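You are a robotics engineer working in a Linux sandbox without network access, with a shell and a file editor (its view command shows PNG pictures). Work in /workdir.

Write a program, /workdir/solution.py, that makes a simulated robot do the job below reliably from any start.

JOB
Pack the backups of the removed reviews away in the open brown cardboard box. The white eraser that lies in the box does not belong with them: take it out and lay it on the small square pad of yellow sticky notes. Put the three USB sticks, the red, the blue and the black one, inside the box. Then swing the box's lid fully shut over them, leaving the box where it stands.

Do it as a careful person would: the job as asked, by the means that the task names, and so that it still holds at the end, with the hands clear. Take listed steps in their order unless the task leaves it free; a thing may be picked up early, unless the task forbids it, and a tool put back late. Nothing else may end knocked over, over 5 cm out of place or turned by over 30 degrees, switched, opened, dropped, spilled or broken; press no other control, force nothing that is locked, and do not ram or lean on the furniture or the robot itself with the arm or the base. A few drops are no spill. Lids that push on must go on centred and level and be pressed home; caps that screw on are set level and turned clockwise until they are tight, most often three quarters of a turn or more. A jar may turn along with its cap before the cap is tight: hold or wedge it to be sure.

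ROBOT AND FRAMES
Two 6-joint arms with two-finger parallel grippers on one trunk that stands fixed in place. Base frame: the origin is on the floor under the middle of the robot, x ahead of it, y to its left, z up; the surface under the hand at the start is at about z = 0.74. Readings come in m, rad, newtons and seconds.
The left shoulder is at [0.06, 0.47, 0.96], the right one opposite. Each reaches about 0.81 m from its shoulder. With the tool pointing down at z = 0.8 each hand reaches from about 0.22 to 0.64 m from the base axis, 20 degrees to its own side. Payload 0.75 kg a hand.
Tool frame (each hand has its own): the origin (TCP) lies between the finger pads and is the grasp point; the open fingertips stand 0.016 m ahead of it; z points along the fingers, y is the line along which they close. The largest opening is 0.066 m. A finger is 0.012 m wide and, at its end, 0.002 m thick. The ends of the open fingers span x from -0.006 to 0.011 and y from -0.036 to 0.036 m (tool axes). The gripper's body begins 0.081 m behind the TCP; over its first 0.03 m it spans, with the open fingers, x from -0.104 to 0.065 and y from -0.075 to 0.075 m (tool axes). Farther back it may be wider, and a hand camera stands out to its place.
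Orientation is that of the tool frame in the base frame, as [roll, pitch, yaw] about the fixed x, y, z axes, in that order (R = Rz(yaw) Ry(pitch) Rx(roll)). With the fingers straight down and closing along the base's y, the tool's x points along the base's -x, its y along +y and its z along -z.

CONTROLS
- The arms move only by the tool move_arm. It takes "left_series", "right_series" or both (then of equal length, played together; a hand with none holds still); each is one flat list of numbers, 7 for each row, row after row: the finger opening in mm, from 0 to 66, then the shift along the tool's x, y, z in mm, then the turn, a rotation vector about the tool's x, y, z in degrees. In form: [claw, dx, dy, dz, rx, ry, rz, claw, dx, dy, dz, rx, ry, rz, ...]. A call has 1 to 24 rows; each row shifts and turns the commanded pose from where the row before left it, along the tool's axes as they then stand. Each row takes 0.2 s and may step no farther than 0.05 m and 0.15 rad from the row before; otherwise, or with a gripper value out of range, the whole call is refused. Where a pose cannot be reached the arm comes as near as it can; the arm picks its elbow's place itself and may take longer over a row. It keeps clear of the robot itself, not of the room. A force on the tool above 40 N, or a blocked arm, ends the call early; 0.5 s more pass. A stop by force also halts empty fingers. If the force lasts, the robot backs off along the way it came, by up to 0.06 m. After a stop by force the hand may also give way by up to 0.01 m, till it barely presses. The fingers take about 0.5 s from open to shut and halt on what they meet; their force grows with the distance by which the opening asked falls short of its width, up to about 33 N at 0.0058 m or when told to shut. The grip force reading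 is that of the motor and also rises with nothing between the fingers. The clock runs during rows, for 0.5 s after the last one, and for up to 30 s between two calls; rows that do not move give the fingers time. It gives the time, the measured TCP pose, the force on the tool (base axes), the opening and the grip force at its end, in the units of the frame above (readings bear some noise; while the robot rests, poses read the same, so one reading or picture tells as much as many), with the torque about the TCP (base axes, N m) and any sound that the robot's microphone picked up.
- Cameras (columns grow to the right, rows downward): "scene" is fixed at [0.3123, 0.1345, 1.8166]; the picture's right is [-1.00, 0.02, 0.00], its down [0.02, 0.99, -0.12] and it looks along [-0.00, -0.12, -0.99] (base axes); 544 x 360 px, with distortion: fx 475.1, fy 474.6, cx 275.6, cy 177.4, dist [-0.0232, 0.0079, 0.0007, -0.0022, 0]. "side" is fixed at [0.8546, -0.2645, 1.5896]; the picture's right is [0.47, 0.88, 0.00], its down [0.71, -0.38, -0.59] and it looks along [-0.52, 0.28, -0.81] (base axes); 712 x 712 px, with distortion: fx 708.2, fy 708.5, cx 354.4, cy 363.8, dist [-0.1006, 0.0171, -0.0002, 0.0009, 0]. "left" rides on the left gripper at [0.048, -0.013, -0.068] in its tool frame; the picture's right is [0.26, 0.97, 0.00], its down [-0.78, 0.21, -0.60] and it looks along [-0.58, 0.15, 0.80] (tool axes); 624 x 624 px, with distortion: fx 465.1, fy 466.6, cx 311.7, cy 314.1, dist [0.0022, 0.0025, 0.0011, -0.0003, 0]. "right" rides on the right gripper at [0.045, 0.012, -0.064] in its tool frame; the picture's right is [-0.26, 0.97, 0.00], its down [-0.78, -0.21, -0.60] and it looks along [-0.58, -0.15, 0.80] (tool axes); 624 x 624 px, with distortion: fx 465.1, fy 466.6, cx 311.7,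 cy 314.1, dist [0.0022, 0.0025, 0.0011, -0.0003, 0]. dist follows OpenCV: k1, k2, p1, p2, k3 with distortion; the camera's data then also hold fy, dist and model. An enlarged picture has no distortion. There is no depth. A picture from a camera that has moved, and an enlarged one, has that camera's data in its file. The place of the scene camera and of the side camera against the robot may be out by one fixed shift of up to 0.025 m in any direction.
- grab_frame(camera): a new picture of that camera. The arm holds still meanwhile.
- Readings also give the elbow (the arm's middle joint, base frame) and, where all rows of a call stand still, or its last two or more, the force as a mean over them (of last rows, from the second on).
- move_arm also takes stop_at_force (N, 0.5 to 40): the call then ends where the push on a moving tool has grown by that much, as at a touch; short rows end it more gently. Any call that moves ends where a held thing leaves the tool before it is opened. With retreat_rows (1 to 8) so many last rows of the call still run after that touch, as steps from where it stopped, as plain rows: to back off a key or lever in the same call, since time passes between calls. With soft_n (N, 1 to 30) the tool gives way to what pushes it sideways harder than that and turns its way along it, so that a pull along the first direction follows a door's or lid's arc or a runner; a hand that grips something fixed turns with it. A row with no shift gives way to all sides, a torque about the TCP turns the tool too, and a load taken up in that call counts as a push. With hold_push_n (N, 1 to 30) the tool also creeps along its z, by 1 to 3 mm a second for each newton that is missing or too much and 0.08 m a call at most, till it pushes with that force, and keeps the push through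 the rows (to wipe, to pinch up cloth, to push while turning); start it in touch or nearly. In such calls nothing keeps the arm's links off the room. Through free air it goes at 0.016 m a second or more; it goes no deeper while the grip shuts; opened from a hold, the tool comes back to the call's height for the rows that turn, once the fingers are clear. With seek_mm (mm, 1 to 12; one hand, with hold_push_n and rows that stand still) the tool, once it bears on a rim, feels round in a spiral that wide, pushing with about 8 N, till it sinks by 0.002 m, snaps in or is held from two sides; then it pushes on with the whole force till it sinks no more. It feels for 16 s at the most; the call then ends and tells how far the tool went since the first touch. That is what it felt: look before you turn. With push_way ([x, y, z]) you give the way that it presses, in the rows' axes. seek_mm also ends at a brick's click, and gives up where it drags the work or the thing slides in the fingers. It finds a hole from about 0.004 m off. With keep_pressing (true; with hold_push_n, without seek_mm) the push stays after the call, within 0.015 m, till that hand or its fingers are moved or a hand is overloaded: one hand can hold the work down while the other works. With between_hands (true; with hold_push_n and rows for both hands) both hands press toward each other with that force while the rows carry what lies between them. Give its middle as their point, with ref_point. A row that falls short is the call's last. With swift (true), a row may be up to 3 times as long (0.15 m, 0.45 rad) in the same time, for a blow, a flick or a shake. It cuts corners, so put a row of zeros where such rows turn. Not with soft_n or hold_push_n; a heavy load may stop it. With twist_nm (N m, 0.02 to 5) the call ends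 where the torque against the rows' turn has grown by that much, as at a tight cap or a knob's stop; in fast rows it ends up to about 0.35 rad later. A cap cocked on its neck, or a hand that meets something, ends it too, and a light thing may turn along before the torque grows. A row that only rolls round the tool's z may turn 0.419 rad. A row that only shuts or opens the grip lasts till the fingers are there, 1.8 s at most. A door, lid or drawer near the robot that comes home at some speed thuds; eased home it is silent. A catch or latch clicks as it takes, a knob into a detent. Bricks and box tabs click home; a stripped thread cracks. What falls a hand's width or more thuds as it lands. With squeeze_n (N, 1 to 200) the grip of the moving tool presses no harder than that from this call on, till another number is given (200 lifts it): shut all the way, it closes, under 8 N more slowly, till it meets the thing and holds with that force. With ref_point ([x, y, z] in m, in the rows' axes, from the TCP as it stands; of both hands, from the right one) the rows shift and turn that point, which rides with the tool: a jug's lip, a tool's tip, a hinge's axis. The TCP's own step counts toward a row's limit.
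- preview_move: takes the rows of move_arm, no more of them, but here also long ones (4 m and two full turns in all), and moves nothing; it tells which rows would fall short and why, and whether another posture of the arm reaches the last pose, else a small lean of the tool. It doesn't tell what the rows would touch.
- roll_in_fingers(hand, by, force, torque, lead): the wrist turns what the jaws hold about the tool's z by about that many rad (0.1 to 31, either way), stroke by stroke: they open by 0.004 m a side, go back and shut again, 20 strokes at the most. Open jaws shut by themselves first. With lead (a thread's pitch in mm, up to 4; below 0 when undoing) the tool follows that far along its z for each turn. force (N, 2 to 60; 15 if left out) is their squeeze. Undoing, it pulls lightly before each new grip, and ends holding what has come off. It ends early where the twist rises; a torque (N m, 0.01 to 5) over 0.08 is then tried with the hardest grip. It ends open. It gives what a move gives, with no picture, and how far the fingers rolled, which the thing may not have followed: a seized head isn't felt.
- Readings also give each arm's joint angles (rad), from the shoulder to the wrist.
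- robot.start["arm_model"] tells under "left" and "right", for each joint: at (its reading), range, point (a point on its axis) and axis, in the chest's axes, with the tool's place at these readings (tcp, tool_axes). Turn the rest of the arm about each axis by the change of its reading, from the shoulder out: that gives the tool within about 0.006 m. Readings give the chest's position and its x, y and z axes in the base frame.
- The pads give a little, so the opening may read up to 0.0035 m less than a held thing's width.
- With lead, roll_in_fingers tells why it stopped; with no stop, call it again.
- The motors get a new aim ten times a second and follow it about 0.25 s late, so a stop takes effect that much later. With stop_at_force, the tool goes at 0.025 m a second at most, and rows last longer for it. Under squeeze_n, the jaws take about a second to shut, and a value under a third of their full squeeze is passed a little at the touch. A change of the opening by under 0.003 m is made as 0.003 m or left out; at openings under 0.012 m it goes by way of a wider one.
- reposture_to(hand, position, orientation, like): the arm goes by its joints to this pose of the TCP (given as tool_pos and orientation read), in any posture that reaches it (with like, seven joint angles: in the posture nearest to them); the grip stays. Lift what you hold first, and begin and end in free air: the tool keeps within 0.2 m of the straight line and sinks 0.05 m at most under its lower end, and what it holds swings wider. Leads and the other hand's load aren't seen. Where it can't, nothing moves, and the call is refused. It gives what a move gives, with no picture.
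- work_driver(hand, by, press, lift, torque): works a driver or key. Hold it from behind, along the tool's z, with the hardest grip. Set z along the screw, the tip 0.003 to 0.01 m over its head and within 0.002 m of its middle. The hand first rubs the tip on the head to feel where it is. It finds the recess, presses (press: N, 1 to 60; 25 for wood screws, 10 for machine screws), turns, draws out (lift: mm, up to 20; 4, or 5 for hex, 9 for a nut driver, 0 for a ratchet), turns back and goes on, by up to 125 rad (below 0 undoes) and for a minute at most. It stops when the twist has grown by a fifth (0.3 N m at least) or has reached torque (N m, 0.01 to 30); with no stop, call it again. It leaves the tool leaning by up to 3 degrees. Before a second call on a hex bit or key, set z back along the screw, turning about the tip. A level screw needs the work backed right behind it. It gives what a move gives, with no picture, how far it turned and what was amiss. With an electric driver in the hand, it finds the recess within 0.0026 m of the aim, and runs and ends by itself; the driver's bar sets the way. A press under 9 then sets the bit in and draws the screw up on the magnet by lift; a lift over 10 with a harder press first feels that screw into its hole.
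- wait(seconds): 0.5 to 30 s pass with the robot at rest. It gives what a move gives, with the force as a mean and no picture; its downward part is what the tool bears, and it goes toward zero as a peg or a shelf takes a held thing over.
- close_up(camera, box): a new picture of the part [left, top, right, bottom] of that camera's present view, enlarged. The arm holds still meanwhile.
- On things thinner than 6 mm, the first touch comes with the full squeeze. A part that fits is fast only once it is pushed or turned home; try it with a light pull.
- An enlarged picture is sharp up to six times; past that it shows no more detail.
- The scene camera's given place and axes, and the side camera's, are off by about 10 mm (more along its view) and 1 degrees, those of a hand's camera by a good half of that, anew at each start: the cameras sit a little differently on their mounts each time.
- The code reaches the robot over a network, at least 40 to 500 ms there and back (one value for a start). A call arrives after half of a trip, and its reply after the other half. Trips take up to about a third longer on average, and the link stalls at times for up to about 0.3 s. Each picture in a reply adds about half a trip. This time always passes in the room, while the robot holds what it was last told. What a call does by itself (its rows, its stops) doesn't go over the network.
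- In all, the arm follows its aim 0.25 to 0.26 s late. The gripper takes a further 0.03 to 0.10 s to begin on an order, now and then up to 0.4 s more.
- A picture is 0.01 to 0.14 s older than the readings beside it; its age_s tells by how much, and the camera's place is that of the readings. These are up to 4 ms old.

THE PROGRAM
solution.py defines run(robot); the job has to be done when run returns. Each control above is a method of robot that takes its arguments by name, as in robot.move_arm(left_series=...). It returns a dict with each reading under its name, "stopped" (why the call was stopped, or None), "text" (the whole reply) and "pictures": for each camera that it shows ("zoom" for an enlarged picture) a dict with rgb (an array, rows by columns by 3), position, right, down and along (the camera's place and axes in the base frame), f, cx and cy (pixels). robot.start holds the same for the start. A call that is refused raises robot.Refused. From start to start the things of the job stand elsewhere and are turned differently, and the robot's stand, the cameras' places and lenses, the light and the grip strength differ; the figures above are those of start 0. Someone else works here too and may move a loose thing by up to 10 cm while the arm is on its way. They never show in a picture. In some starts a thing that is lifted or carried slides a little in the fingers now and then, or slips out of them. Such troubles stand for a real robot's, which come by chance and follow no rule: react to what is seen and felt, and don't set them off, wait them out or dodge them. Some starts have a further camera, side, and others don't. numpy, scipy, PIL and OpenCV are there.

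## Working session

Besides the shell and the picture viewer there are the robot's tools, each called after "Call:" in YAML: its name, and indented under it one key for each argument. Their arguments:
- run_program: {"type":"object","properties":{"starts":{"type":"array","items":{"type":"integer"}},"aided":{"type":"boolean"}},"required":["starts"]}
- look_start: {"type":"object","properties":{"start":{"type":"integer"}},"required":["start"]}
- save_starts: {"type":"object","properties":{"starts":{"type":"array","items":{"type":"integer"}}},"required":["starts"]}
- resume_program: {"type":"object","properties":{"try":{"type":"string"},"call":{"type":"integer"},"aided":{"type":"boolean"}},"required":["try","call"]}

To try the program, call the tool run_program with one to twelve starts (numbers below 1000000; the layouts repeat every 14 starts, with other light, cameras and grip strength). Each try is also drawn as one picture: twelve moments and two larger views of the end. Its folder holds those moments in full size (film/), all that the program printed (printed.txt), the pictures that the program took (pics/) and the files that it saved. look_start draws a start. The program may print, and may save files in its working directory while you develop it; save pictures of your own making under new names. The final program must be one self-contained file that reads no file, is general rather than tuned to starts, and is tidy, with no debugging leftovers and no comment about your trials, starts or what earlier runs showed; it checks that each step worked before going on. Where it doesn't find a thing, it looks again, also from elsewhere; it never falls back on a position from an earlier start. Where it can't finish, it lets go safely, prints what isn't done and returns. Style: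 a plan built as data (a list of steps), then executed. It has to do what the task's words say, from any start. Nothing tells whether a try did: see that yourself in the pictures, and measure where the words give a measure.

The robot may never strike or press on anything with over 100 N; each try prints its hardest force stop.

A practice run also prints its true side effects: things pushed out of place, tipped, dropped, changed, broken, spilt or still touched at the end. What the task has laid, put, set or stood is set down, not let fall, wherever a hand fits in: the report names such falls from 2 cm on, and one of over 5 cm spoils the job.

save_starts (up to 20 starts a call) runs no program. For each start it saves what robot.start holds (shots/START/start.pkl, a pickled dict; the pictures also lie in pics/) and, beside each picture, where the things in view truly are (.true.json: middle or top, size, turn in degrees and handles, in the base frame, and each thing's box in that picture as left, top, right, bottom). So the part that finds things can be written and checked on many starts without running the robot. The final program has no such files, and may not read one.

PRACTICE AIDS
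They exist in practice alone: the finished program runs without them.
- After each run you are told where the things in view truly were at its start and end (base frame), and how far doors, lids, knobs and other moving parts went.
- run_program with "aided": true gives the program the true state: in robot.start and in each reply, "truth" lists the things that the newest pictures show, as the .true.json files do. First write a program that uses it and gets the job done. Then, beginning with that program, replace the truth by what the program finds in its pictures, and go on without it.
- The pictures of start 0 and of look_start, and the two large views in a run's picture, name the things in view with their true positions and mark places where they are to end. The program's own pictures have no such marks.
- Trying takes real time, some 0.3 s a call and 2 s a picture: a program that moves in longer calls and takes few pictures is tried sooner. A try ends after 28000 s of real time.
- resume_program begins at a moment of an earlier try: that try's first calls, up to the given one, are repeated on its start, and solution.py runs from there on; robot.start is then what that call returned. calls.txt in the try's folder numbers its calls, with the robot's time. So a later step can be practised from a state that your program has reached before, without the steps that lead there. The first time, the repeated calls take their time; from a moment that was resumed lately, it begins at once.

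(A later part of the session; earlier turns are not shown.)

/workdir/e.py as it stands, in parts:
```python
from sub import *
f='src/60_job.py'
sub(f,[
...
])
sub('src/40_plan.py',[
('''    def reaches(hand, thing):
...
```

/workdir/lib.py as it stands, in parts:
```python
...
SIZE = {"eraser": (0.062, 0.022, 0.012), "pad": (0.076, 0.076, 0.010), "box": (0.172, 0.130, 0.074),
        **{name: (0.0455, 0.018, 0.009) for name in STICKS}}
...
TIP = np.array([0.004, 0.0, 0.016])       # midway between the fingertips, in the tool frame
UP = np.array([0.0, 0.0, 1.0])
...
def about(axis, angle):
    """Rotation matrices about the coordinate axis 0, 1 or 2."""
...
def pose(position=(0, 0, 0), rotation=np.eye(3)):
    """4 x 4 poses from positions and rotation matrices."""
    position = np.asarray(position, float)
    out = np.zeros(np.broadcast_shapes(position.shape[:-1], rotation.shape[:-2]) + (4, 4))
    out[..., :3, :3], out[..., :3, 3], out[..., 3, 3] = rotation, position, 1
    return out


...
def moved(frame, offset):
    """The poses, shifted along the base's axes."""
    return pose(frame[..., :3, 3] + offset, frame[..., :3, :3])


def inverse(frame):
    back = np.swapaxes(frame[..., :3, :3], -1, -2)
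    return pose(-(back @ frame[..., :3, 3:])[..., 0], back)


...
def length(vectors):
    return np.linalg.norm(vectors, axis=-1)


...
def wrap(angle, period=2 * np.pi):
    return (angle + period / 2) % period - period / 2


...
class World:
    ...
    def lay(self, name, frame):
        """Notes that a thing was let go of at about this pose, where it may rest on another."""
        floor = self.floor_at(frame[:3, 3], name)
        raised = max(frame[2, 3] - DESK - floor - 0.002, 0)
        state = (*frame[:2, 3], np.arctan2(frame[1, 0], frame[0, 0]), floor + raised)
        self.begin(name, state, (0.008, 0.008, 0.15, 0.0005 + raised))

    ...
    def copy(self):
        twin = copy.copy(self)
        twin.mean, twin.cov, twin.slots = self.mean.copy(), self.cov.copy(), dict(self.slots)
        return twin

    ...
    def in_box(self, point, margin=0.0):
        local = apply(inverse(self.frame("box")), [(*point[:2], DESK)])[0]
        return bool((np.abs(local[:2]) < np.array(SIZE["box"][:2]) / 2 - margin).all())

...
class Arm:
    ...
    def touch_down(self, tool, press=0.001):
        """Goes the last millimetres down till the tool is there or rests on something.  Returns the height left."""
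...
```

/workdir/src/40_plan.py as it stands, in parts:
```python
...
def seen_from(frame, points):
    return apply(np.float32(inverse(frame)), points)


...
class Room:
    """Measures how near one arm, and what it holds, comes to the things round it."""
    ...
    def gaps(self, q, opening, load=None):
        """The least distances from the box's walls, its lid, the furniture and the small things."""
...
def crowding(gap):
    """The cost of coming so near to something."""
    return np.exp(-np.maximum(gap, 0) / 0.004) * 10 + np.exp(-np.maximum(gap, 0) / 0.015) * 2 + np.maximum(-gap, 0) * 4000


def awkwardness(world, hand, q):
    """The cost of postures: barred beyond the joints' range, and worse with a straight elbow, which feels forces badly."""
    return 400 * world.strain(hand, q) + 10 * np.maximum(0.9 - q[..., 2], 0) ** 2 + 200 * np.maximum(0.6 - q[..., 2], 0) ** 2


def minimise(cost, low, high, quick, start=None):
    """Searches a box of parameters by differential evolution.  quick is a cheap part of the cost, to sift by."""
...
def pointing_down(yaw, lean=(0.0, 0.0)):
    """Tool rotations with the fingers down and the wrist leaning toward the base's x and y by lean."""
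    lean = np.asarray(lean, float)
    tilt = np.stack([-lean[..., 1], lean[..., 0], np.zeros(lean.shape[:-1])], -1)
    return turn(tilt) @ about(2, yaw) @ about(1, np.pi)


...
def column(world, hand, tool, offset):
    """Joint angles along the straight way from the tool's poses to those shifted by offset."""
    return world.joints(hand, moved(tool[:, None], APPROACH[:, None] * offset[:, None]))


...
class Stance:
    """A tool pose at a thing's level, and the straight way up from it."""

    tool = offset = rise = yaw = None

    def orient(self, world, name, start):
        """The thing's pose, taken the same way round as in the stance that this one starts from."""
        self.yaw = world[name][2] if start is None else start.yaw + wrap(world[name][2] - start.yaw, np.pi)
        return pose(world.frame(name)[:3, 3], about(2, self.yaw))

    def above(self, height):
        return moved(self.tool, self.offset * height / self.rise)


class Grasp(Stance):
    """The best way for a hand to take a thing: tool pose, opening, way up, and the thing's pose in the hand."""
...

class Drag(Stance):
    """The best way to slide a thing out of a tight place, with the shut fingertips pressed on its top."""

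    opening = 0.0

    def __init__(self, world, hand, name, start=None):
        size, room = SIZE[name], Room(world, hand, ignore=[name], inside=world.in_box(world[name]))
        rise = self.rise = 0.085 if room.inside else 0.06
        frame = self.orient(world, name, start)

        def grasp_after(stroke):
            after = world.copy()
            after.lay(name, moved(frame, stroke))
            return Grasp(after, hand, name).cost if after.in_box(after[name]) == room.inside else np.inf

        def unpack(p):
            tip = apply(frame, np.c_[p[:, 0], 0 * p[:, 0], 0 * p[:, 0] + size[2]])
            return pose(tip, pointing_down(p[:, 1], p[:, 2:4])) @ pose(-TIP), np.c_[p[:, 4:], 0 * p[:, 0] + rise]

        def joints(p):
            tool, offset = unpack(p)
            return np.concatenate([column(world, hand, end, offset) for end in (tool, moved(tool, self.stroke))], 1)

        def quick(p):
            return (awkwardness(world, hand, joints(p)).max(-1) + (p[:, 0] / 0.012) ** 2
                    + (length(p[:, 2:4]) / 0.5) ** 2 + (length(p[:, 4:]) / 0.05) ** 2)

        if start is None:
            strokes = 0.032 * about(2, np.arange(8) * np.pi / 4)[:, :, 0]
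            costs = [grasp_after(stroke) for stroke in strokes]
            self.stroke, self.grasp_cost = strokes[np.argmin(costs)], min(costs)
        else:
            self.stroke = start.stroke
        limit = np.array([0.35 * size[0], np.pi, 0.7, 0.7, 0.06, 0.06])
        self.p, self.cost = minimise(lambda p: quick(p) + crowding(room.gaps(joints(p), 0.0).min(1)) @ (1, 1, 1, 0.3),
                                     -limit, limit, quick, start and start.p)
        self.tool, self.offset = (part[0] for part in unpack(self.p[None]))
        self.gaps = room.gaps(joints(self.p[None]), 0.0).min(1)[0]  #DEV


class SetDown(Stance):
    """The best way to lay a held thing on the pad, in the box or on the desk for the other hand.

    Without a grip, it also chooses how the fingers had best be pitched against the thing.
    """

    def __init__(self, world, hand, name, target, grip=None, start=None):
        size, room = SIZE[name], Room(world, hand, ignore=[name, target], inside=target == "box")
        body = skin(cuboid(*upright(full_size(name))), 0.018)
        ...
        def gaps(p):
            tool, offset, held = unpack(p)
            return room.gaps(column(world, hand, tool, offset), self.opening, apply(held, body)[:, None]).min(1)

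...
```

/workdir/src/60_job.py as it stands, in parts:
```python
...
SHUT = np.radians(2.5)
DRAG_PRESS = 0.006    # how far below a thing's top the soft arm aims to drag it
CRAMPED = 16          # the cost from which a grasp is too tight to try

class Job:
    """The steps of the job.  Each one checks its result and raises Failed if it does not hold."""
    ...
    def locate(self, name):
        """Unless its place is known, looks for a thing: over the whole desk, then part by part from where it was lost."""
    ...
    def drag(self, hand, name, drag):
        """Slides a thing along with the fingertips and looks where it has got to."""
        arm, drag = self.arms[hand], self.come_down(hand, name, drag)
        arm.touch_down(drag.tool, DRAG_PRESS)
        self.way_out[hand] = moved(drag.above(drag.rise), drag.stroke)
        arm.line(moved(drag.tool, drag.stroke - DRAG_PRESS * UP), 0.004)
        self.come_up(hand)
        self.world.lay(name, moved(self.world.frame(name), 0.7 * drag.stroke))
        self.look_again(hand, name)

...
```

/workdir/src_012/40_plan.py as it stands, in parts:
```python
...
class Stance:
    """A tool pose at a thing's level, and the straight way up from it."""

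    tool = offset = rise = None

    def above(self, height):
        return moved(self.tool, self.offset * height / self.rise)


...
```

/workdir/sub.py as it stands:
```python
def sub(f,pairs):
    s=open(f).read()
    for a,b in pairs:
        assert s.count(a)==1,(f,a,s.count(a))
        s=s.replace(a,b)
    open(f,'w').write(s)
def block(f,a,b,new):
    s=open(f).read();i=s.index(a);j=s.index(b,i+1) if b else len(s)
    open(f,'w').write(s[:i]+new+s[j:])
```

```bash
cd /workdir && cat src/x2.py | head -60; python3 - <<'E'
from sub import *
block('src/40_plan.py','class Drag(Stance)','class SetDown','''class Drag(Stance):
    """The best way to slide a thing out of a tight place with the shut fingertips: behind it if they fit, else on its top."""

    opening = 0.0

    def __init__(self, world, hand, name, start=None):
        size, room = SIZE[name], Room(world, hand, ignore=[name], inside=world.in_box(world[name]))
        rise = self.rise = 0.085 if room.inside else 0.06
        frame = world.frame(name)

        def grasp_after(stroke):
            after = world.copy()
            after.lay(name, moved(frame, stroke))
            return Grasp(after, hand, name).cost if after.in_box(after[name], size[1] / 2) == room.inside else np.inf

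        def tips(p):
            ahead = self.stroke / length(self.stroke)
            return frame[:3, 3] + p[:, :2] @ (-ahead, np.cross(UP, ahead)) + size[2] / 2 * UP

        def unpack(p):
            return pose(tips(p), pointing_down(p[:, 2], p[:, 3:5])) @ pose(-TIP), np.c_[p[:, 5:], 0 * p[:, 0] + rise]

        def joints(p):
            tool, offset = unpack(p)
            return np.concatenate([column(world, hand, end, offset) for end in (tool, moved(tool, self.stroke))], 1)

        def quick(p):
            behind = (np.abs(seen_from(frame, tips(p))) - np.array(size) / 2)[:, :2].max(-1)
            return (awkwardness(world, hand, joints(p)).max(-1) + ((behind - 0.008) / 0.005) ** 2 + (p[:, 1] / 0.008) ** 2
                    + (length(p[:, 3:5]) / 0.5) ** 2 + (length(p[:, 5:]) / 0.05) ** 2)

        if start is None:
            strokes = 0.032 * about(2, np.arange(8) * np.pi / 4)[:, :, 0]
            costs = [grasp_after(stroke) for stroke in strokes]
            self.stroke, self.grasp_cost = strokes[np.argmin(costs)], min(costs)
        else:
            self.stroke = start.stroke
        limit = np.array([0.045, 0.02, np.pi, 0.7, 0.7, 0.06, 0.06])
        self.p, self.cost = minimise(lambda p: quick(p) + crowding(room.gaps(joints(p), 0.0).min(1)) @ (1, 1, 1, 0.3),
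                                     np.r_[0, -limit[1:]], limit, quick, start and start.p)
        self.tool, self.offset = (part[0] for part in unpack(self.p[None]))
        self.gaps = room.gaps(joints(self.p[None]), 0.0).min(1)[0]  #DEV


''')
sub('src/60_job.py',[('''        arm.touch_down(drag.tool, DRAG_PRESS)
''','''        arm.touch_down(drag.tool, 0.0)
'''),('drag.stroke - DRAG_PRESS * UP)','drag.stroke)'),('''DRAG_PRESS = 0.006    # how far below a thing's top the soft arm aims to drag it
''','')])
E
grep -n "orient\|self.yaw" src/*.py
```

```text
def experiment(job):
    world, hand = job.world, "left"
    arm = job.arms[hand]
    def where():
        f = inverse(world.frame('box')) @ world.frame('eraser')
        return np.round(f[:2, 3] * 1000), round(np.degrees(np.arctan2(f[1, 0], f[0, 0]))), world['box']
    for press, stroke in ((0.001, (-0.02, 0, 0)), (0.004, (-0.02, 0, 0)), (0.002, (0, 0.018, 0)), (0.007, (0, -0.018, 0))):
        job.locate("eraser")
        grasp = Grasp(world, hand, "eraser")
        arm.opening = 0.04
        job.go(hand, world.joints(hand, grasp.above(grasp.rise)))
        view = job.look(hand); job.check_box(view); job.confirm(view, "eraser")
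        print("before", *where())
        grasp = Grasp(world, hand, "eraser", None, grasp)
        tool = pose(world.frame("eraser")[:3, 3] + 0.012 * UP, grasp.tool[:3, :3]) @ pose(-TIP)
        arm.opening = 0.0
        arm.line(moved(tool, 0.08 * UP)); arm.settle(0.003)
        arm.descend(moved(tool, 0.008 * UP)); arm.settle()
        left = arm.touch_down(tool, press)
        d = world.frame("box")[:3, :3] @ stroke
        t0 = arm.tool
        try:
            arm.line(moved(tool, d - press * UP), 0.004)
        except Stopped as s:
            print(s)
        print("press", press, "left %.4f" % left, "went", np.round(world.frame("box")[:3, :3].T @ (arm.tool - t0)[:3, 3] * 1000, 1), arm.force)
        arm.line(moved(tool, d + 0.085 * UP), 0.015)
        arm.grip(0.05)
        view = job.look(hand); job.check_box(view); job.confirm(view, "eraser")
        print("after", *where())
    grasp = Grasp(world, hand, "eraser")
    job.pick(hand, "eraser", grasp)
    at = world["pad"][:2] + (-0.02, -0.1)
    down = SetDown(world, hand, "eraser", "desk", grasp.grip)
    job.place(hand, "desk")
    at = down.place[:3, 3]
    print("laid at", at, np.arctan2(down.place[1, 0], down.place[0, 0]))
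    for distance, roll in ((0.33, 0.7), (0.25, -0.7), (0.33, 1.6)):
        job.view_from_above(hand, at + cuboid((-0.08, -0.08, 0), (0.08, 0.08, 0.01)), distance, roll)
    world.lay("eraser", down.place)
    grasp = Grasp(world, hand, "eraser")
    arm.opening = grasp.opening
    job.go(hand, world.joints(hand, grasp.above(0.07)))
    job.look(hand)
    arm.line(grasp.above(0.03))
    job.look(hand)
    arm.line(grasp.above(0.07))
    job.overview()

PLAN = PLAN[:2] + [("experiment", experiment, ())]
ATTEMPTS = 1
src/30_world.py:300:    return pose(reply[hand + "_tool_pos"], Rotation.from_euler("xyz", reply[hand + "_orientation"]).as_matrix())
src/40_plan.py:270:    def orient(self, world, name, start):
src/40_plan.py:272:        self.yaw = world[name][2] if start is None else start.yaw + wrap(world[name][2] - start.yaw, np.pi)
src/40_plan.py:273:        return pose(world.frame(name)[:3, 3], about(2, self.yaw))
src/40_plan.py:286:        frame = self.orient(world, name, start)
src/base0.py:14:        h=s.h;s.r=r;s.p=np.array(r[h+'_tool_pos']);s.R=Ro.from_euler('xyz',r[h+'_orientation']).as_matrix()
```

```bash
cd /workdir && python3 - <<'E'
from sub import *
sub('src/40_plan.py',[('''    tool = offset = rise = yaw = None

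    def orient(self, world, name, start):
        """The thing's pose, taken the same way round as in the stance that this one starts from."""
        self.yaw = world[name][2] if start is None else start.yaw + wrap(world[name][2] - start.yaw, np.pi)
        return pose(world.frame(name)[:3, 3], about(2, self.yaw))
''','''    tool = offset = rise = None
'''),('''        frame = self.orient(world, name, start)
''','''        self.yaw = world[name][2] if start is None else start.yaw + wrap(world[name][2] - start.yaw, np.pi)
        frame = pose(world.frame(name)[:3, 3], about(2, self.yaw))
''')])
sub('src/60_job.py',[('0.7 * drag.stroke','0.8 * drag.stroke')])
E
cat > src/x3.py <<'E'

import types, random
def where(world):
    f = inverse(world.frame('box')) @ world.frame('eraser')
    return np.round(f[:2, 3] * 1000), round(np.degrees(np.arctan2(f[1, 0], f[0, 0])))
_drag = Job.drag
def drag(job, hand, name, d):
    a = where(job.world)
    _drag(job, hand, name, d)
    print('drag', *a, np.round(job.world.frame('box')[:3, :3].T @ d.stroke * 1000), 'back %.0f' % (d.p[0] * 1000), '->', *(where(job.world) if 'eraser' in job.world else ()))
Job.drag = drag
def experiment(job):
    world = job.world
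    plans = random.SystemRandom().choice([[(0, .04)], [(0, -.04)], [(-.02, .025), (0, .025)], [(-.02, -.025), (0, -.025)], [(0.008, .042)], [(0.008, -.042)]])
    for local in plans:
        job.locate('eraser')
        fake = types.SimpleNamespace(stroke=world.frame('box')[:3, :2] @ local, p=None)
        job.drag('left', 'eraser', Drag(world, 'left', 'eraser', fake))
    print('now', Grasp(world, 'left', 'eraser').cost)

PLAN = PLAN[:2] + [("experiment", experiment, ()), PLAN[2]]
ATTEMPTS = 3
E
python3 build.py dev src/60_job.py src/x3.py && python3 -c "import solution"
```

```text
(no output)
```

Call:
run_program:
  starts: [0,1,2,5,7,13]
  aided: true

```text
start 0: the program ran to its end; ended at 228 s after 115 calls; force stops 0; side effects: none; picture: runs/018_start0/film.png
truly, at the start (base frame, m): eraser middle [0.399, 0.014, 0.75], turned -74.0 degrees; sticky notes middle [0.505, 0.243, 0.745], turned 152.0 degrees; usb stick middle [0.397, 0.24, 0.744], turned 37.0 degrees; cardboard box middle [0.399, 0.054, 0.777], turned -90.0 degrees; usb stick middle [0.321, -0.138, 0.744], turned -122.0 degrees; usb stick middle [0.544, -0.28, 0.744], turned -14.0 degrees; box lid middle [0.482, 0.054, 0.888], turned to 105.0 degrees (shut 0.0, open 110.0)
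truly, at the end (base frame, m): eraser middle [0.504, 0.242, 0.756], turned -83.0 degrees; sticky notes middle [0.504, 0.243, 0.745], turned 152.0 degrees; usb stick middle [0.397, 0.24, 0.744], turned 37.0 degrees; cardboard box middle [0.399, 0.05, 0.777], turned -90.0 degrees; usb stick middle [0.321, -0.138, 0.744], turned -122.0 degrees; usb stick middle [0.544, -0.28, 0.744], turned -14.0 degrees; box lid middle [0.487, 0.05, 0.887], turned to 108.6 degrees (shut 0.0, open 110.0); right arrow key middle [0.724, 0.26, 0.746], slid to -0.0 (shut 0.0, open 0.001); down arrow key middle [0.722, 0.281, 0.746], slid to -0.0 (shut 0.0, open 0.001); note sheet middle [0.702, 0.369, 0.749], its own corners [[0.685, 0.261, 0.743], [0.803, 0.326, 0.752], [0.719, 0.477, 0.752], [0.602, 0.411, 0.741]], 100% lying open; booklet middle [0.693, 0.382, 0.747], its own corners [[0.689, 0.256, 0.743], [0.696, 0.26, 0.745], [0.584, 0.438, 0.74], [0.578, 0.434, 0.74]], 52% lying open; right shift key middle [0.743, 0.261, 0.747], slid to -0.0 (shut 0.0, open 0.001); up arrow key middle [0.741, 0.283, 0.747], slid to -0.0 (shut 0.0, open 0.001); enter key middle [0.762, 0.268, 0.748], slid to -0.0 (shut 0.0, open 0.001); quote key middle [0.759, 0.294, 0.748], slid to -0.0 (shut 0.0, open 0.001); mouse back button middle [0.766, 0.179, 0.767], slid to -0.0 (shut 0.0, open 0.001)
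truly, parts that move: box lid turns from 0 (shut) to 110 (open) degrees: 105 at the start, 105 to 108.6 on the way, 108.6 at the end; down arrow key slides from 0 (shut) to 1 (open) mm: -0 at the start, -0 to -0 on the way, -0 at the end; right arrow key slides from 0 (shut) to 1 (open) mm: -0 at the start, -0 to -0 on the way, -0 at the end; up arrow key slides from 0 (shut) to 1 (open) mm: -0 at the start, -0 to -0 on the way, -0 at the end; right shift key slides from 0 (shut) to 1 (open) mm: -0 at the start, -0 to -0 on the way, -0 at the end; mouse back button slides from 0 (shut) to 1 (open) mm: -0 at the start, -0 to -0 on the way, -0 at the end; quote key slides from 0 (shut) to 1 (open) mm: -0 at the start, -0 to -0 on the way, -0 at the end; enter key slides from 0 (shut) to 1 (open) mm: -0 at the start, -0 to -0 on the way, -0 at the end
drag [41. -4.] -164 [ -0. -40.   0.] back 21 -> [ 46. -41.] -162
now 32.52536122448257
drag [ 46. -41.] -162 [ 0. 32.  0.] back 6 -> [ 50. -24.] -161
drag [ 50. -24.] -161 [ 0. 32.  0.] back 10 -> [50. -3.] -166
Done: the eraser is on the pad, the sticks are in the box and the lid is shut.

start 1: the program ran to its end; ended at 329 s after 157 calls; force stops 0; side effects: none; picture: runs/018_start1/film.png
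truly, at the start (base frame, m): eraser middle [0.421, 0.015, 0.75], turned -175.0 degrees; sticky notes middle [0.401, 0.319, 0.745], turned 17.0 degrees; usb stick middle [0.41, 0.182, 0.744], turned -172.0 degrees; cardboard box middle [0.46, 0.007, 0.777], turned 169.0 degrees; usb stick middle [0.318, -0.097, 0.744], turned 2.0 degrees; usb stick middle [0.47, -0.145, 0.744], turned 21.0 degrees; box lid middle [0.444, -0.075, 0.888], turned to 105.0 degrees (shut 0.0, open 110.0)
truly, at the end (base frame, m): eraser middle [0.406, 0.319, 0.756], turned 6.0 degrees; sticky notes middle [0.401, 0.319, 0.745], turned 17.0 degrees; usb stick middle [0.41, 0.182, 0.744], turned -172.0 degrees; cardboard box middle [0.46, 0.007, 0.777], turned 169.0 degrees; usb stick middle [0.318, -0.097, 0.744], turned 2.0 degrees; usb stick middle [0.47, -0.145, 0.744], turned 21.0 degrees; box lid middle [0.444, -0.075, 0.888], turned to 105.4 degrees (shut 0.0, open 110.0); booklet middle [0.643, 0.432, 0.747], its own corners [[0.639, 0.306, 0.743], [0.646, 0.31, 0.745], [0.534, 0.488, 0.74], [0.528, 0.484, 0.74]], 52% lying open; note sheet middle [0.652, 0.419, 0.749], its own corners [[0.635, 0.311, 0.743], [0.752, 0.376, 0.752], [0.669, 0.527, 0.752], [0.552, 0.461, 0.741]], 100% lying open; down arrow key middle [0.672, 0.331, 0.746], slid to -0.0 (shut 0.0, open 0.001); right arrow key middle [0.674, 0.31, 0.746], slid to -0.0 (shut 0.0, open 0.001); up arrow key middle [0.691, 0.333, 0.747], slid to -0.0 (shut 0.0, open 0.001); right shift key middle [0.693, 0.312, 0.747], slid to -0.0 (shut 0.0, open 0.001); quote key middle [0.709, 0.344, 0.748], slid to -0.0 (shut 0.0, open 0.001); enter key middle [0.712, 0.318, 0.748], slid to -0.0 (shut 0.0, open 0.001); left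 bracket key middle [0.728, 0.351, 0.749], slid to -0.0 (shut 0.0, open 0.001)
truly, parts that move: box lid turns from 0 (shut) to 110 (open) degrees: 105 at the start, 105 to 105.4 on the way, 105.4 at the end; down arrow key slides from 0 (shut) to 1 (open) mm: -0 at the start, -0 to -0 on the way, -0 at the end; right arrow key slides from 0 (shut) to 1 (open) mm: -0 at the start, -0 to -0 on the way, -0 at the end; up arrow key slides from 0 (shut) to 1 (open) mm: -0 at the start, -0 to -0 on the way, -0 at the end; right shift key slides from 0 (shut) to 1 (open) mm: -0 at the start, -0 to -0 on the way, -0 at the end; quote key slides from 0 (shut) to 1 (open) mm: -0 at the start, -0 to -0 on the way, -0 at the end; enter key slides from 0 (shut) to 1 (open) mm: -0 at the start, -0 to -0 on the way, -0 at the end; mouse back button slides from 0 (shut) to 1 (open) mm: -0 at the start, -0 to -0 on the way, -0 at the end
drag [38. -4.] -165 [-20.  25.   0.] back 20 -> [27. 27.] -167
drag [27. 27.] -167 [ 0. 25.  0.] back 20 -> [26. 46.] -175
now 88.62122381921303
drag [26. 46.] -175 [  6. -31.   0.] back 2 -> [24. 45.] -176
drag [24. 45.] -176 [  6. -31.   0.] back 3 -> [23. 39.] -177
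drag [23. 39.] -177 [  6. -31.   0.] back 7 -> [22. 31.] -177
drag [22. 31.] -177 [  6. -31.   0.] back 11 -> [27. 10.] -175
Done: the eraser is on the pad, the sticks are in the box and the lid is shut.

start 2: the program ran to its end; ended at 173 s after 98 calls; force stops 0; side effects: none; picture: runs/018_start2/film.png
truly, at the start (base frame, m): eraser middle [0.431, 0.079, 0.75], turned 100.0 degrees; sticky notes middle [0.456, 0.205, 0.745], turned -156.0 degrees; usb stick middle [0.379, 0.294, 0.744], turned 82.0 degrees; cardboard box middle [0.427, 0.039, 0.777], turned 84.0 degrees; usb stick middle [0.344, -0.215, 0.744], turned 90.0 degrees; usb stick middle [0.44, -0.167, 0.744], turned -164.0 degrees; box lid middle [0.344, 0.048, 0.888], turned to 105.0 degrees (shut 0.0, open 110.0)
truly, at the end (base frame, m): eraser middle [0.459, 0.204, 0.756], turned 84.0 degrees; sticky notes middle [0.457, 0.204, 0.745], turned -155.0 degrees; usb stick middle [0.379, 0.294, 0.744], turned 82.0 degrees; cardboard box middle [0.427, 0.038, 0.777], turned 84.0 degrees; usb stick middle [0.344, -0.215, 0.744], turned 90.0 degrees; usb stick middle [0.44, -0.167, 0.744], turned -164.0 degrees; box lid middle [0.344, 0.047, 0.888], turned to 105.3 degrees (shut 0.0, open 110.0); right arrow key middle [0.674, 0.31, 0.746], slid to -0.0 (shut 0.0, open 0.001); down arrow key middle [0.672, 0.331, 0.746], slid to -0.0 (shut 0.0, open 0.001); right shift key middle [0.693, 0.311, 0.747], slid to -0.0 (shut 0.0, open 0.001); up arrow key middle [0.691, 0.333, 0.747], slid to -0.0 (shut 0.0, open 0.001); computer mouse middle [0.725, 0.206, 0.758], turned -77.0 degrees; enter key middle [0.712, 0.318, 0.748], slid to -0.0 (shut 0.0, open 0.001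); note sheet middle [0.652, 0.419, 0.749], its own corners [[0.635, 0.311, 0.743], [0.753, 0.376, 0.752], [0.669, 0.527, 0.752], [0.552, 0.461, 0.741]], 100% lying open; quote key middle [0.709, 0.344, 0.748], slid to -0.0 (shut 0.0, open 0.001); booklet middle [0.643, 0.432, 0.747], its own corners [[0.639, 0.306, 0.743], [0.646, 0.31, 0.745], [0.534, 0.488, 0.74], [0.528, 0.484, 0.74]], 52% lying open
truly, parts that move: box lid turns from 0 (shut) to 110 (open) degrees: 105 at the start, 105 to 105.3 on the way, 105.3 at the end; right arrow key slides from 0 (shut) to 1 (open) mm: -0 at the start, -0 to -0 on the way, -0 at the end; mouse back button slides from 0 (shut) to 1 (open) mm: -0 at the start, -0 to -0 on the way, -0 at the end; down arrow key slides from 0 (shut) to 1 (open) mm: -0 at the start, -0 to -0 on the way, -0 at the end; right shift key slides from 0 (shut) to 1 (open) mm: -0 at the start, -0 to -0 on the way, -0 at the end; mouse forward button slides from 0 (shut) to 1 (open) mm: -0 at the start, -0 to -0 on the way, -0 at the end; up arrow key slides from 0 (shut) to 1 (open) mm: -0 at the start, -0 to -0 on the way, -0 at the end; enter key slides from 0 (shut) to 1 (open) mm: -0 at the start, -0 to -0 on the way, -0 at the end
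drag [41.  6.] 16 [ 0. 40.  0.] back 20 -> [41. 19.] 12
now 19.56697373000683
drag [41. 19.] 12 [-20. -25.   0.] back 9 -> [18. -5.] 12
Done: the eraser is on the pad, the sticks are in the box and the lid is shut.

start 5: the program ran to its end; ended at 230 s after 117 calls; force stops 0; side effects: none; picture: runs/018_start5/film.png
truly, at the start (base frame, m): eraser middle [0.478, 0.051, 0.75], turned 36.0 degrees; sticky notes middle [0.46, 0.35, 0.745], turned -43.0 degrees; usb stick middle [0.257, 0.258, 0.744], turned -107.0 degrees; cardboard box middle [0.44, 0.038, 0.777], turned 20.0 degrees; usb stick middle [0.432, -0.098, 0.744], turned -160.0 degrees; usb stick middle [0.406, -0.238, 0.744], turned -138.0 degrees; box lid middle [0.412, 0.116, 0.888], turned to 105.0 degrees (shut 0.0, open 110.0)
truly, at the end (base frame, m): eraser middle [0.46, 0.35, 0.756], turned -54.0 degrees; sticky notes middle [0.46, 0.35, 0.745], turned -43.0 degrees; usb stick middle [0.257, 0.258, 0.744], turned -107.0 degrees; cardboard box middle [0.448, 0.031, 0.777], turned 22.0 degrees; usb stick middle [0.432, -0.098, 0.744], turned -160.0 degrees; usb stick middle [0.406, -0.238, 0.744], turned -138.0 degrees; box lid middle [0.416, 0.111, 0.887], turned to 107.8 degrees (shut 0.0, open 110.0); booklet middle [0.643, 0.432, 0.747], its own corners [[0.639, 0.306, 0.743], [0.646, 0.31, 0.745], [0.534, 0.488, 0.74], [0.528, 0.484, 0.74]], 52% lying open; note sheet middle [0.652, 0.419, 0.749], its own corners [[0.635, 0.311, 0.743], [0.753, 0.376, 0.752], [0.669, 0.527, 0.752], [0.552, 0.461, 0.741]], 100% lying open; down arrow key middle [0.672, 0.331, 0.746], slid to -0.0 (shut 0.0, open 0.001); right arrow key middle [0.674, 0.31, 0.746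], slid to -0.0 (shut 0.0, open 0.001); up arrow key middle [0.691, 0.333, 0.747], slid to -0.0 (shut 0.0, open 0.001); right shift key middle [0.693, 0.311, 0.747], slid to -0.0 (shut 0.0, open 0.001); quote key middle [0.709, 0.344, 0.748], slid to -0.0 (shut 0.0, open 0.001); enter key middle [0.712, 0.318, 0.748], slid to -0.0 (shut 0.0, open 0.001); left bracket key middle [0.728, 0.35, 0.749], slid to -0.0 (shut 0.0, open 0.001)
truly, parts that move: box lid turns from 0 (shut) to 110 (open) degrees: 105 at the start, 105 to 107.8 on the way, 107.8 at the end; down arrow key slides from 0 (shut) to 1 (open) mm: -0 at the start, -0 to -0 on the way, -0 at the end; right arrow key slides from 0 (shut) to 1 (open) mm: -0 at the start, -0 to -0 on the way, -0 at the end; up arrow key slides from 0 (shut) to 1 (open) mm: -0 at the start, -0 to -0 on the way, -0 at the end; right shift key slides from 0 (shut) to 1 (open) mm: -0 at the start, -0 to -0 on the way, -0 at the end; quote key slides from 0 (shut) to 1 (open) mm: -0 at the start, -0 to -0 on the way, -0 at the end; enter key slides from 0 (shut) to 1 (open) mm: -0 at the start, -0 to -0 on the way, -0 at the end; left bracket key slides from 0 (shut) to 1 (open) mm: -0 at the start, -0 to -0 on the way, -0 at the end
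drag [41. -2.] 16 [  7. -42.   0.] back 22 -> [ 53. -31.] 41
now 30.63917561682372
lay the eraser on the pad: the box or its lid is not where it was
drag [ 51. -28.] 41 [-30.  11.   0.] back 14 -> [ 30. -13.] 38
Done: the eraser is on the pad, the sticks are in the box and the lid is shut.

start 7: the program ran to its end; ended at 272 s after 134 calls; force stops 0; side effects: none; picture: runs/018_start7/film.png
truly, at the start (base frame, m): eraser middle [0.299, 0.009, 0.75], turned 157.0 degrees; sticky notes middle [0.437, 0.151, 0.745], turned -88.0 degrees; usb stick middle [0.339, 0.231, 0.744], turned -119.0 degrees; cardboard box middle [0.33, -0.016, 0.777], turned 141.0 degrees; usb stick middle [0.324, -0.255, 0.744], turned -56.0 degrees; usb stick middle [0.407, -0.182, 0.744], turned -82.0 degrees; box lid middle [0.278, -0.081, 0.888], turned to 105.0 degrees (shut 0.0, open 110.0)
truly, at the end (base frame, m): eraser middle [0.438, 0.151, 0.756], turned -144.0 degrees; sticky notes middle [0.437, 0.151, 0.745], turned -88.0 degrees; usb stick middle [0.339, 0.231, 0.744], turned -119.0 degrees; cardboard box middle [0.331, -0.02, 0.777], turned 142.0 degrees; usb stick middle [0.324, -0.255, 0.744], turned -56.0 degrees; usb stick middle [0.407, -0.182, 0.744], turned -82.0 degrees; box lid middle [0.279, -0.086, 0.888], turned to 105.5 degrees (shut 0.0, open 110.0); right arrow key middle [0.674, 0.26, 0.746], slid to -0.0 (shut 0.0, open 0.001); down arrow key middle [0.672, 0.281, 0.746], slid to -0.0 (shut 0.0, open 0.001); right shift key middle [0.693, 0.262, 0.747], slid to -0.0 (shut 0.0, open 0.001); up arrow key middle [0.691, 0.283, 0.747], slid to -0.0 (shut 0.0, open 0.001); computer mouse middle [0.725, 0.156, 0.758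], turned -77.0 degrees; enter key middle [0.712, 0.268, 0.748], slid to -0.0 (shut 0.0, open 0.001); note sheet middle [0.652, 0.369, 0.749], its own corners [[0.635, 0.261, 0.743], [0.752, 0.326, 0.752], [0.669, 0.477, 0.752], [0.552, 0.411, 0.741]], 100% lying open; quote key middle [0.709, 0.294, 0.748], slid to -0.0 (shut 0.0, open 0.001); booklet middle [0.643, 0.382, 0.747], its own corners [[0.639, 0.256, 0.743], [0.646, 0.26, 0.745], [0.534, 0.438, 0.74], [0.528, 0.434, 0.74]], 52% lying open
truly, parts that move: box lid turns from 0 (shut) to 110 (open) degrees: 105 at the start, 105 to 105.5 on the way, 105.5 at the end; right arrow key slides from 0 (shut) to 1 (open) mm: -0 at the start, -0 to -0 on the way, -0 at the end; mouse back button slides from 0 (shut) to 1 (open) mm: -0 at the start, -0 to -0 on the way, -0 at the end; down arrow key slides from 0 (shut) to 1 (open) mm: -0 at the start, -0 to -0 on the way, -0 at the end; right shift key slides from 0 (shut) to 1 (open) mm: -0 at the start, -0 to -0 on the way, -0 at the end; mouse forward button slides from 0 (shut) to 1 (open) mm: -0 at the start, -0 to -0 on the way, -0 at the end; up arrow key slides from 0 (shut) to 1 (open) mm: -0 at the start, -0 to -0 on the way, -0 at the end; enter key slides from 0 (shut) to 1 (open) mm: -0 at the start, -0 to -0 on the way, -0 at the end
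drag [31. -4.] 17 [-20.  25.   0.] back 20 -> [29. 25.] 13
drag [29. 25.] 13 [ 0. 25.  0.] back 19 -> [26. 46.] 9
now 62.339554751406226
drag [26. 46.] 9 [ -4. -32.   0.] back 0 -> [24. 45.] 9
drag [24. 45.] 9 [ -4. -32.   0.] back 0 -> [19. 35.] 7
drag [19. 35.] 7 [ -4. -32.   0.] back 9 -> [12.  8.] 16
Done: the eraser is on the pad, the sticks are in the box and the lid is shut.

start 13: the program ran to its end; ended at 202 s after 107 calls; force stops 0; side effects: none; picture: runs/018_start13/film.png
truly, at the start (base frame, m): eraser middle [0.315, 0.029, 0.75], turned -167.0 degrees; sticky notes middle [0.399, 0.373, 0.745], turned 56.0 degrees; usb stick middle [0.288, 0.2, 0.744], turned -30.0 degrees; cardboard box middle [0.355, 0.027, 0.777], turned 177.0 degrees; usb stick middle [0.246, -0.245, 0.744], turned 36.0 degrees; usb stick middle [0.425, -0.084, 0.744], turned 137.0 degrees; box lid middle [0.351, -0.056, 0.888], turned to 105.0 degrees (shut 0.0, open 110.0)
truly, at the end (base frame, m): eraser middle [0.401, 0.373, 0.756], turned -63.0 degrees; sticky notes middle [0.399, 0.373, 0.745], turned 56.0 degrees; usb stick middle [0.288, 0.2, 0.744], turned -30.0 degrees; cardboard box middle [0.357, 0.036, 0.777], turned 178.0 degrees; usb stick middle [0.246, -0.245, 0.744], turned 36.0 degrees; usb stick middle [0.425, -0.084, 0.744], turned 137.0 degrees; box lid middle [0.354, -0.053, 0.886], turned to 109.9 degrees (shut 0.0, open 110.0); booklet middle [0.593, 0.432, 0.747], its own corners [[0.589, 0.306, 0.743], [0.596, 0.31, 0.745], [0.484, 0.488, 0.74], [0.478, 0.484, 0.74]], 52% lying open; note sheet middle [0.602, 0.419, 0.749], its own corners [[0.585, 0.311, 0.743], [0.703, 0.376, 0.752], [0.619, 0.527, 0.752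], [0.502, 0.461, 0.741]], 100% lying open; down arrow key middle [0.622, 0.331, 0.746], slid to -0.0 (shut 0.0, open 0.001); right arrow key middle [0.624, 0.31, 0.746], slid to -0.0 (shut 0.0, open 0.001); up arrow key middle [0.641, 0.333, 0.747], slid to -0.0 (shut 0.0, open 0.001); right shift key middle [0.643, 0.311, 0.747], slid to -0.0 (shut 0.0, open 0.001); quote key middle [0.659, 0.344, 0.748], slid to -0.0 (shut 0.0, open 0.001); enter key middle [0.662, 0.318, 0.748], slid to -0.0 (shut 0.0, open 0.001); keyboard middle [0.657, 0.439, 0.745], turned -85.0 degrees
truly, parts that move: box lid turns from 0 (shut) to 110 (open) degrees: 105 at the start, 105 to 110 on the way, 109.9 at the end; down arrow key slides from 0 (shut) to 1 (open) mm: -0 at the start, -0 to -0 on the way, -0 at the end; right arrow key slides from 0 (shut) to 1 (open) mm: -0 at the start, -0 to -0 on the way, -0 at the end; up arrow key slides from 0 (shut) to 1 (open) mm: -0 at the start, -0 to -0 on the way, -0 at the end; right shift key slides from 0 (shut) to 1 (open) mm: -0 at the start, -0 to -0 on the way, -0 at the end; quote key slides from 0 (shut) to 1 (open) mm: -0 at the start, -0 to -0 on the way, -0 at the end; enter key slides from 0 (shut) to 1 (open) mm: -0 at the start, -0 to -0 on the way, -0 at the end; control key slides from 0 (shut) to 1 (open) mm: -0 at the start, -0 to -0 on the way, -0 at the end
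experiment: the eraser is not under the hand
drag [-46. -21.] -164 [  8. -42.   0.] back 25 -> [-41. -51.] -179
now 61.400183506823524
drag [-41. -51.] -179 [-1. 32.  0.] back 6 -> [-50. -22.] -177
Done: the eraser is on the pad, the sticks are in the box and the lid is shut.
```

```bash
cd /workdir && cat build.py && wc -l src/*.py && python3 build.py final && wc -l solution.py && grep -n "DEV\|LOG\|SHOW\|HOOK\|REPORT" solution.py
```

```text
import sys,glob,re
# usage: build.py dev|final [tail files...]   (dev keeps the lines that end in #DEV)
mode=sys.argv[1];tail=sys.argv[2:]
files=sorted(glob.glob('src/[1-5]0_*.py'))+(tail or sorted(glob.glob('src/[6-9]0_*.py')))
s=''.join(open(f).read() for f in files)
if mode=='final':s=''.join(l for l in s.splitlines(True) if not l.rstrip().endswith('#DEV'))
else:s+='\n'+open('src/dev.py').read()
open('solution.py' if mode!='lib' else 'lib.py','w').write(s)
   180 src/10_core.py
   273 src/20_vision.py
   312 src/30_world.py
   497 src/40_plan.py
   143 src/50_arm.py
   454 src/60_job.py
    61 src/base0.py
    38 src/dev.py
    10 src/x1.py
    52 src/x2.py
    22 src/x3.py
  2042 total
1829 solution.py
```

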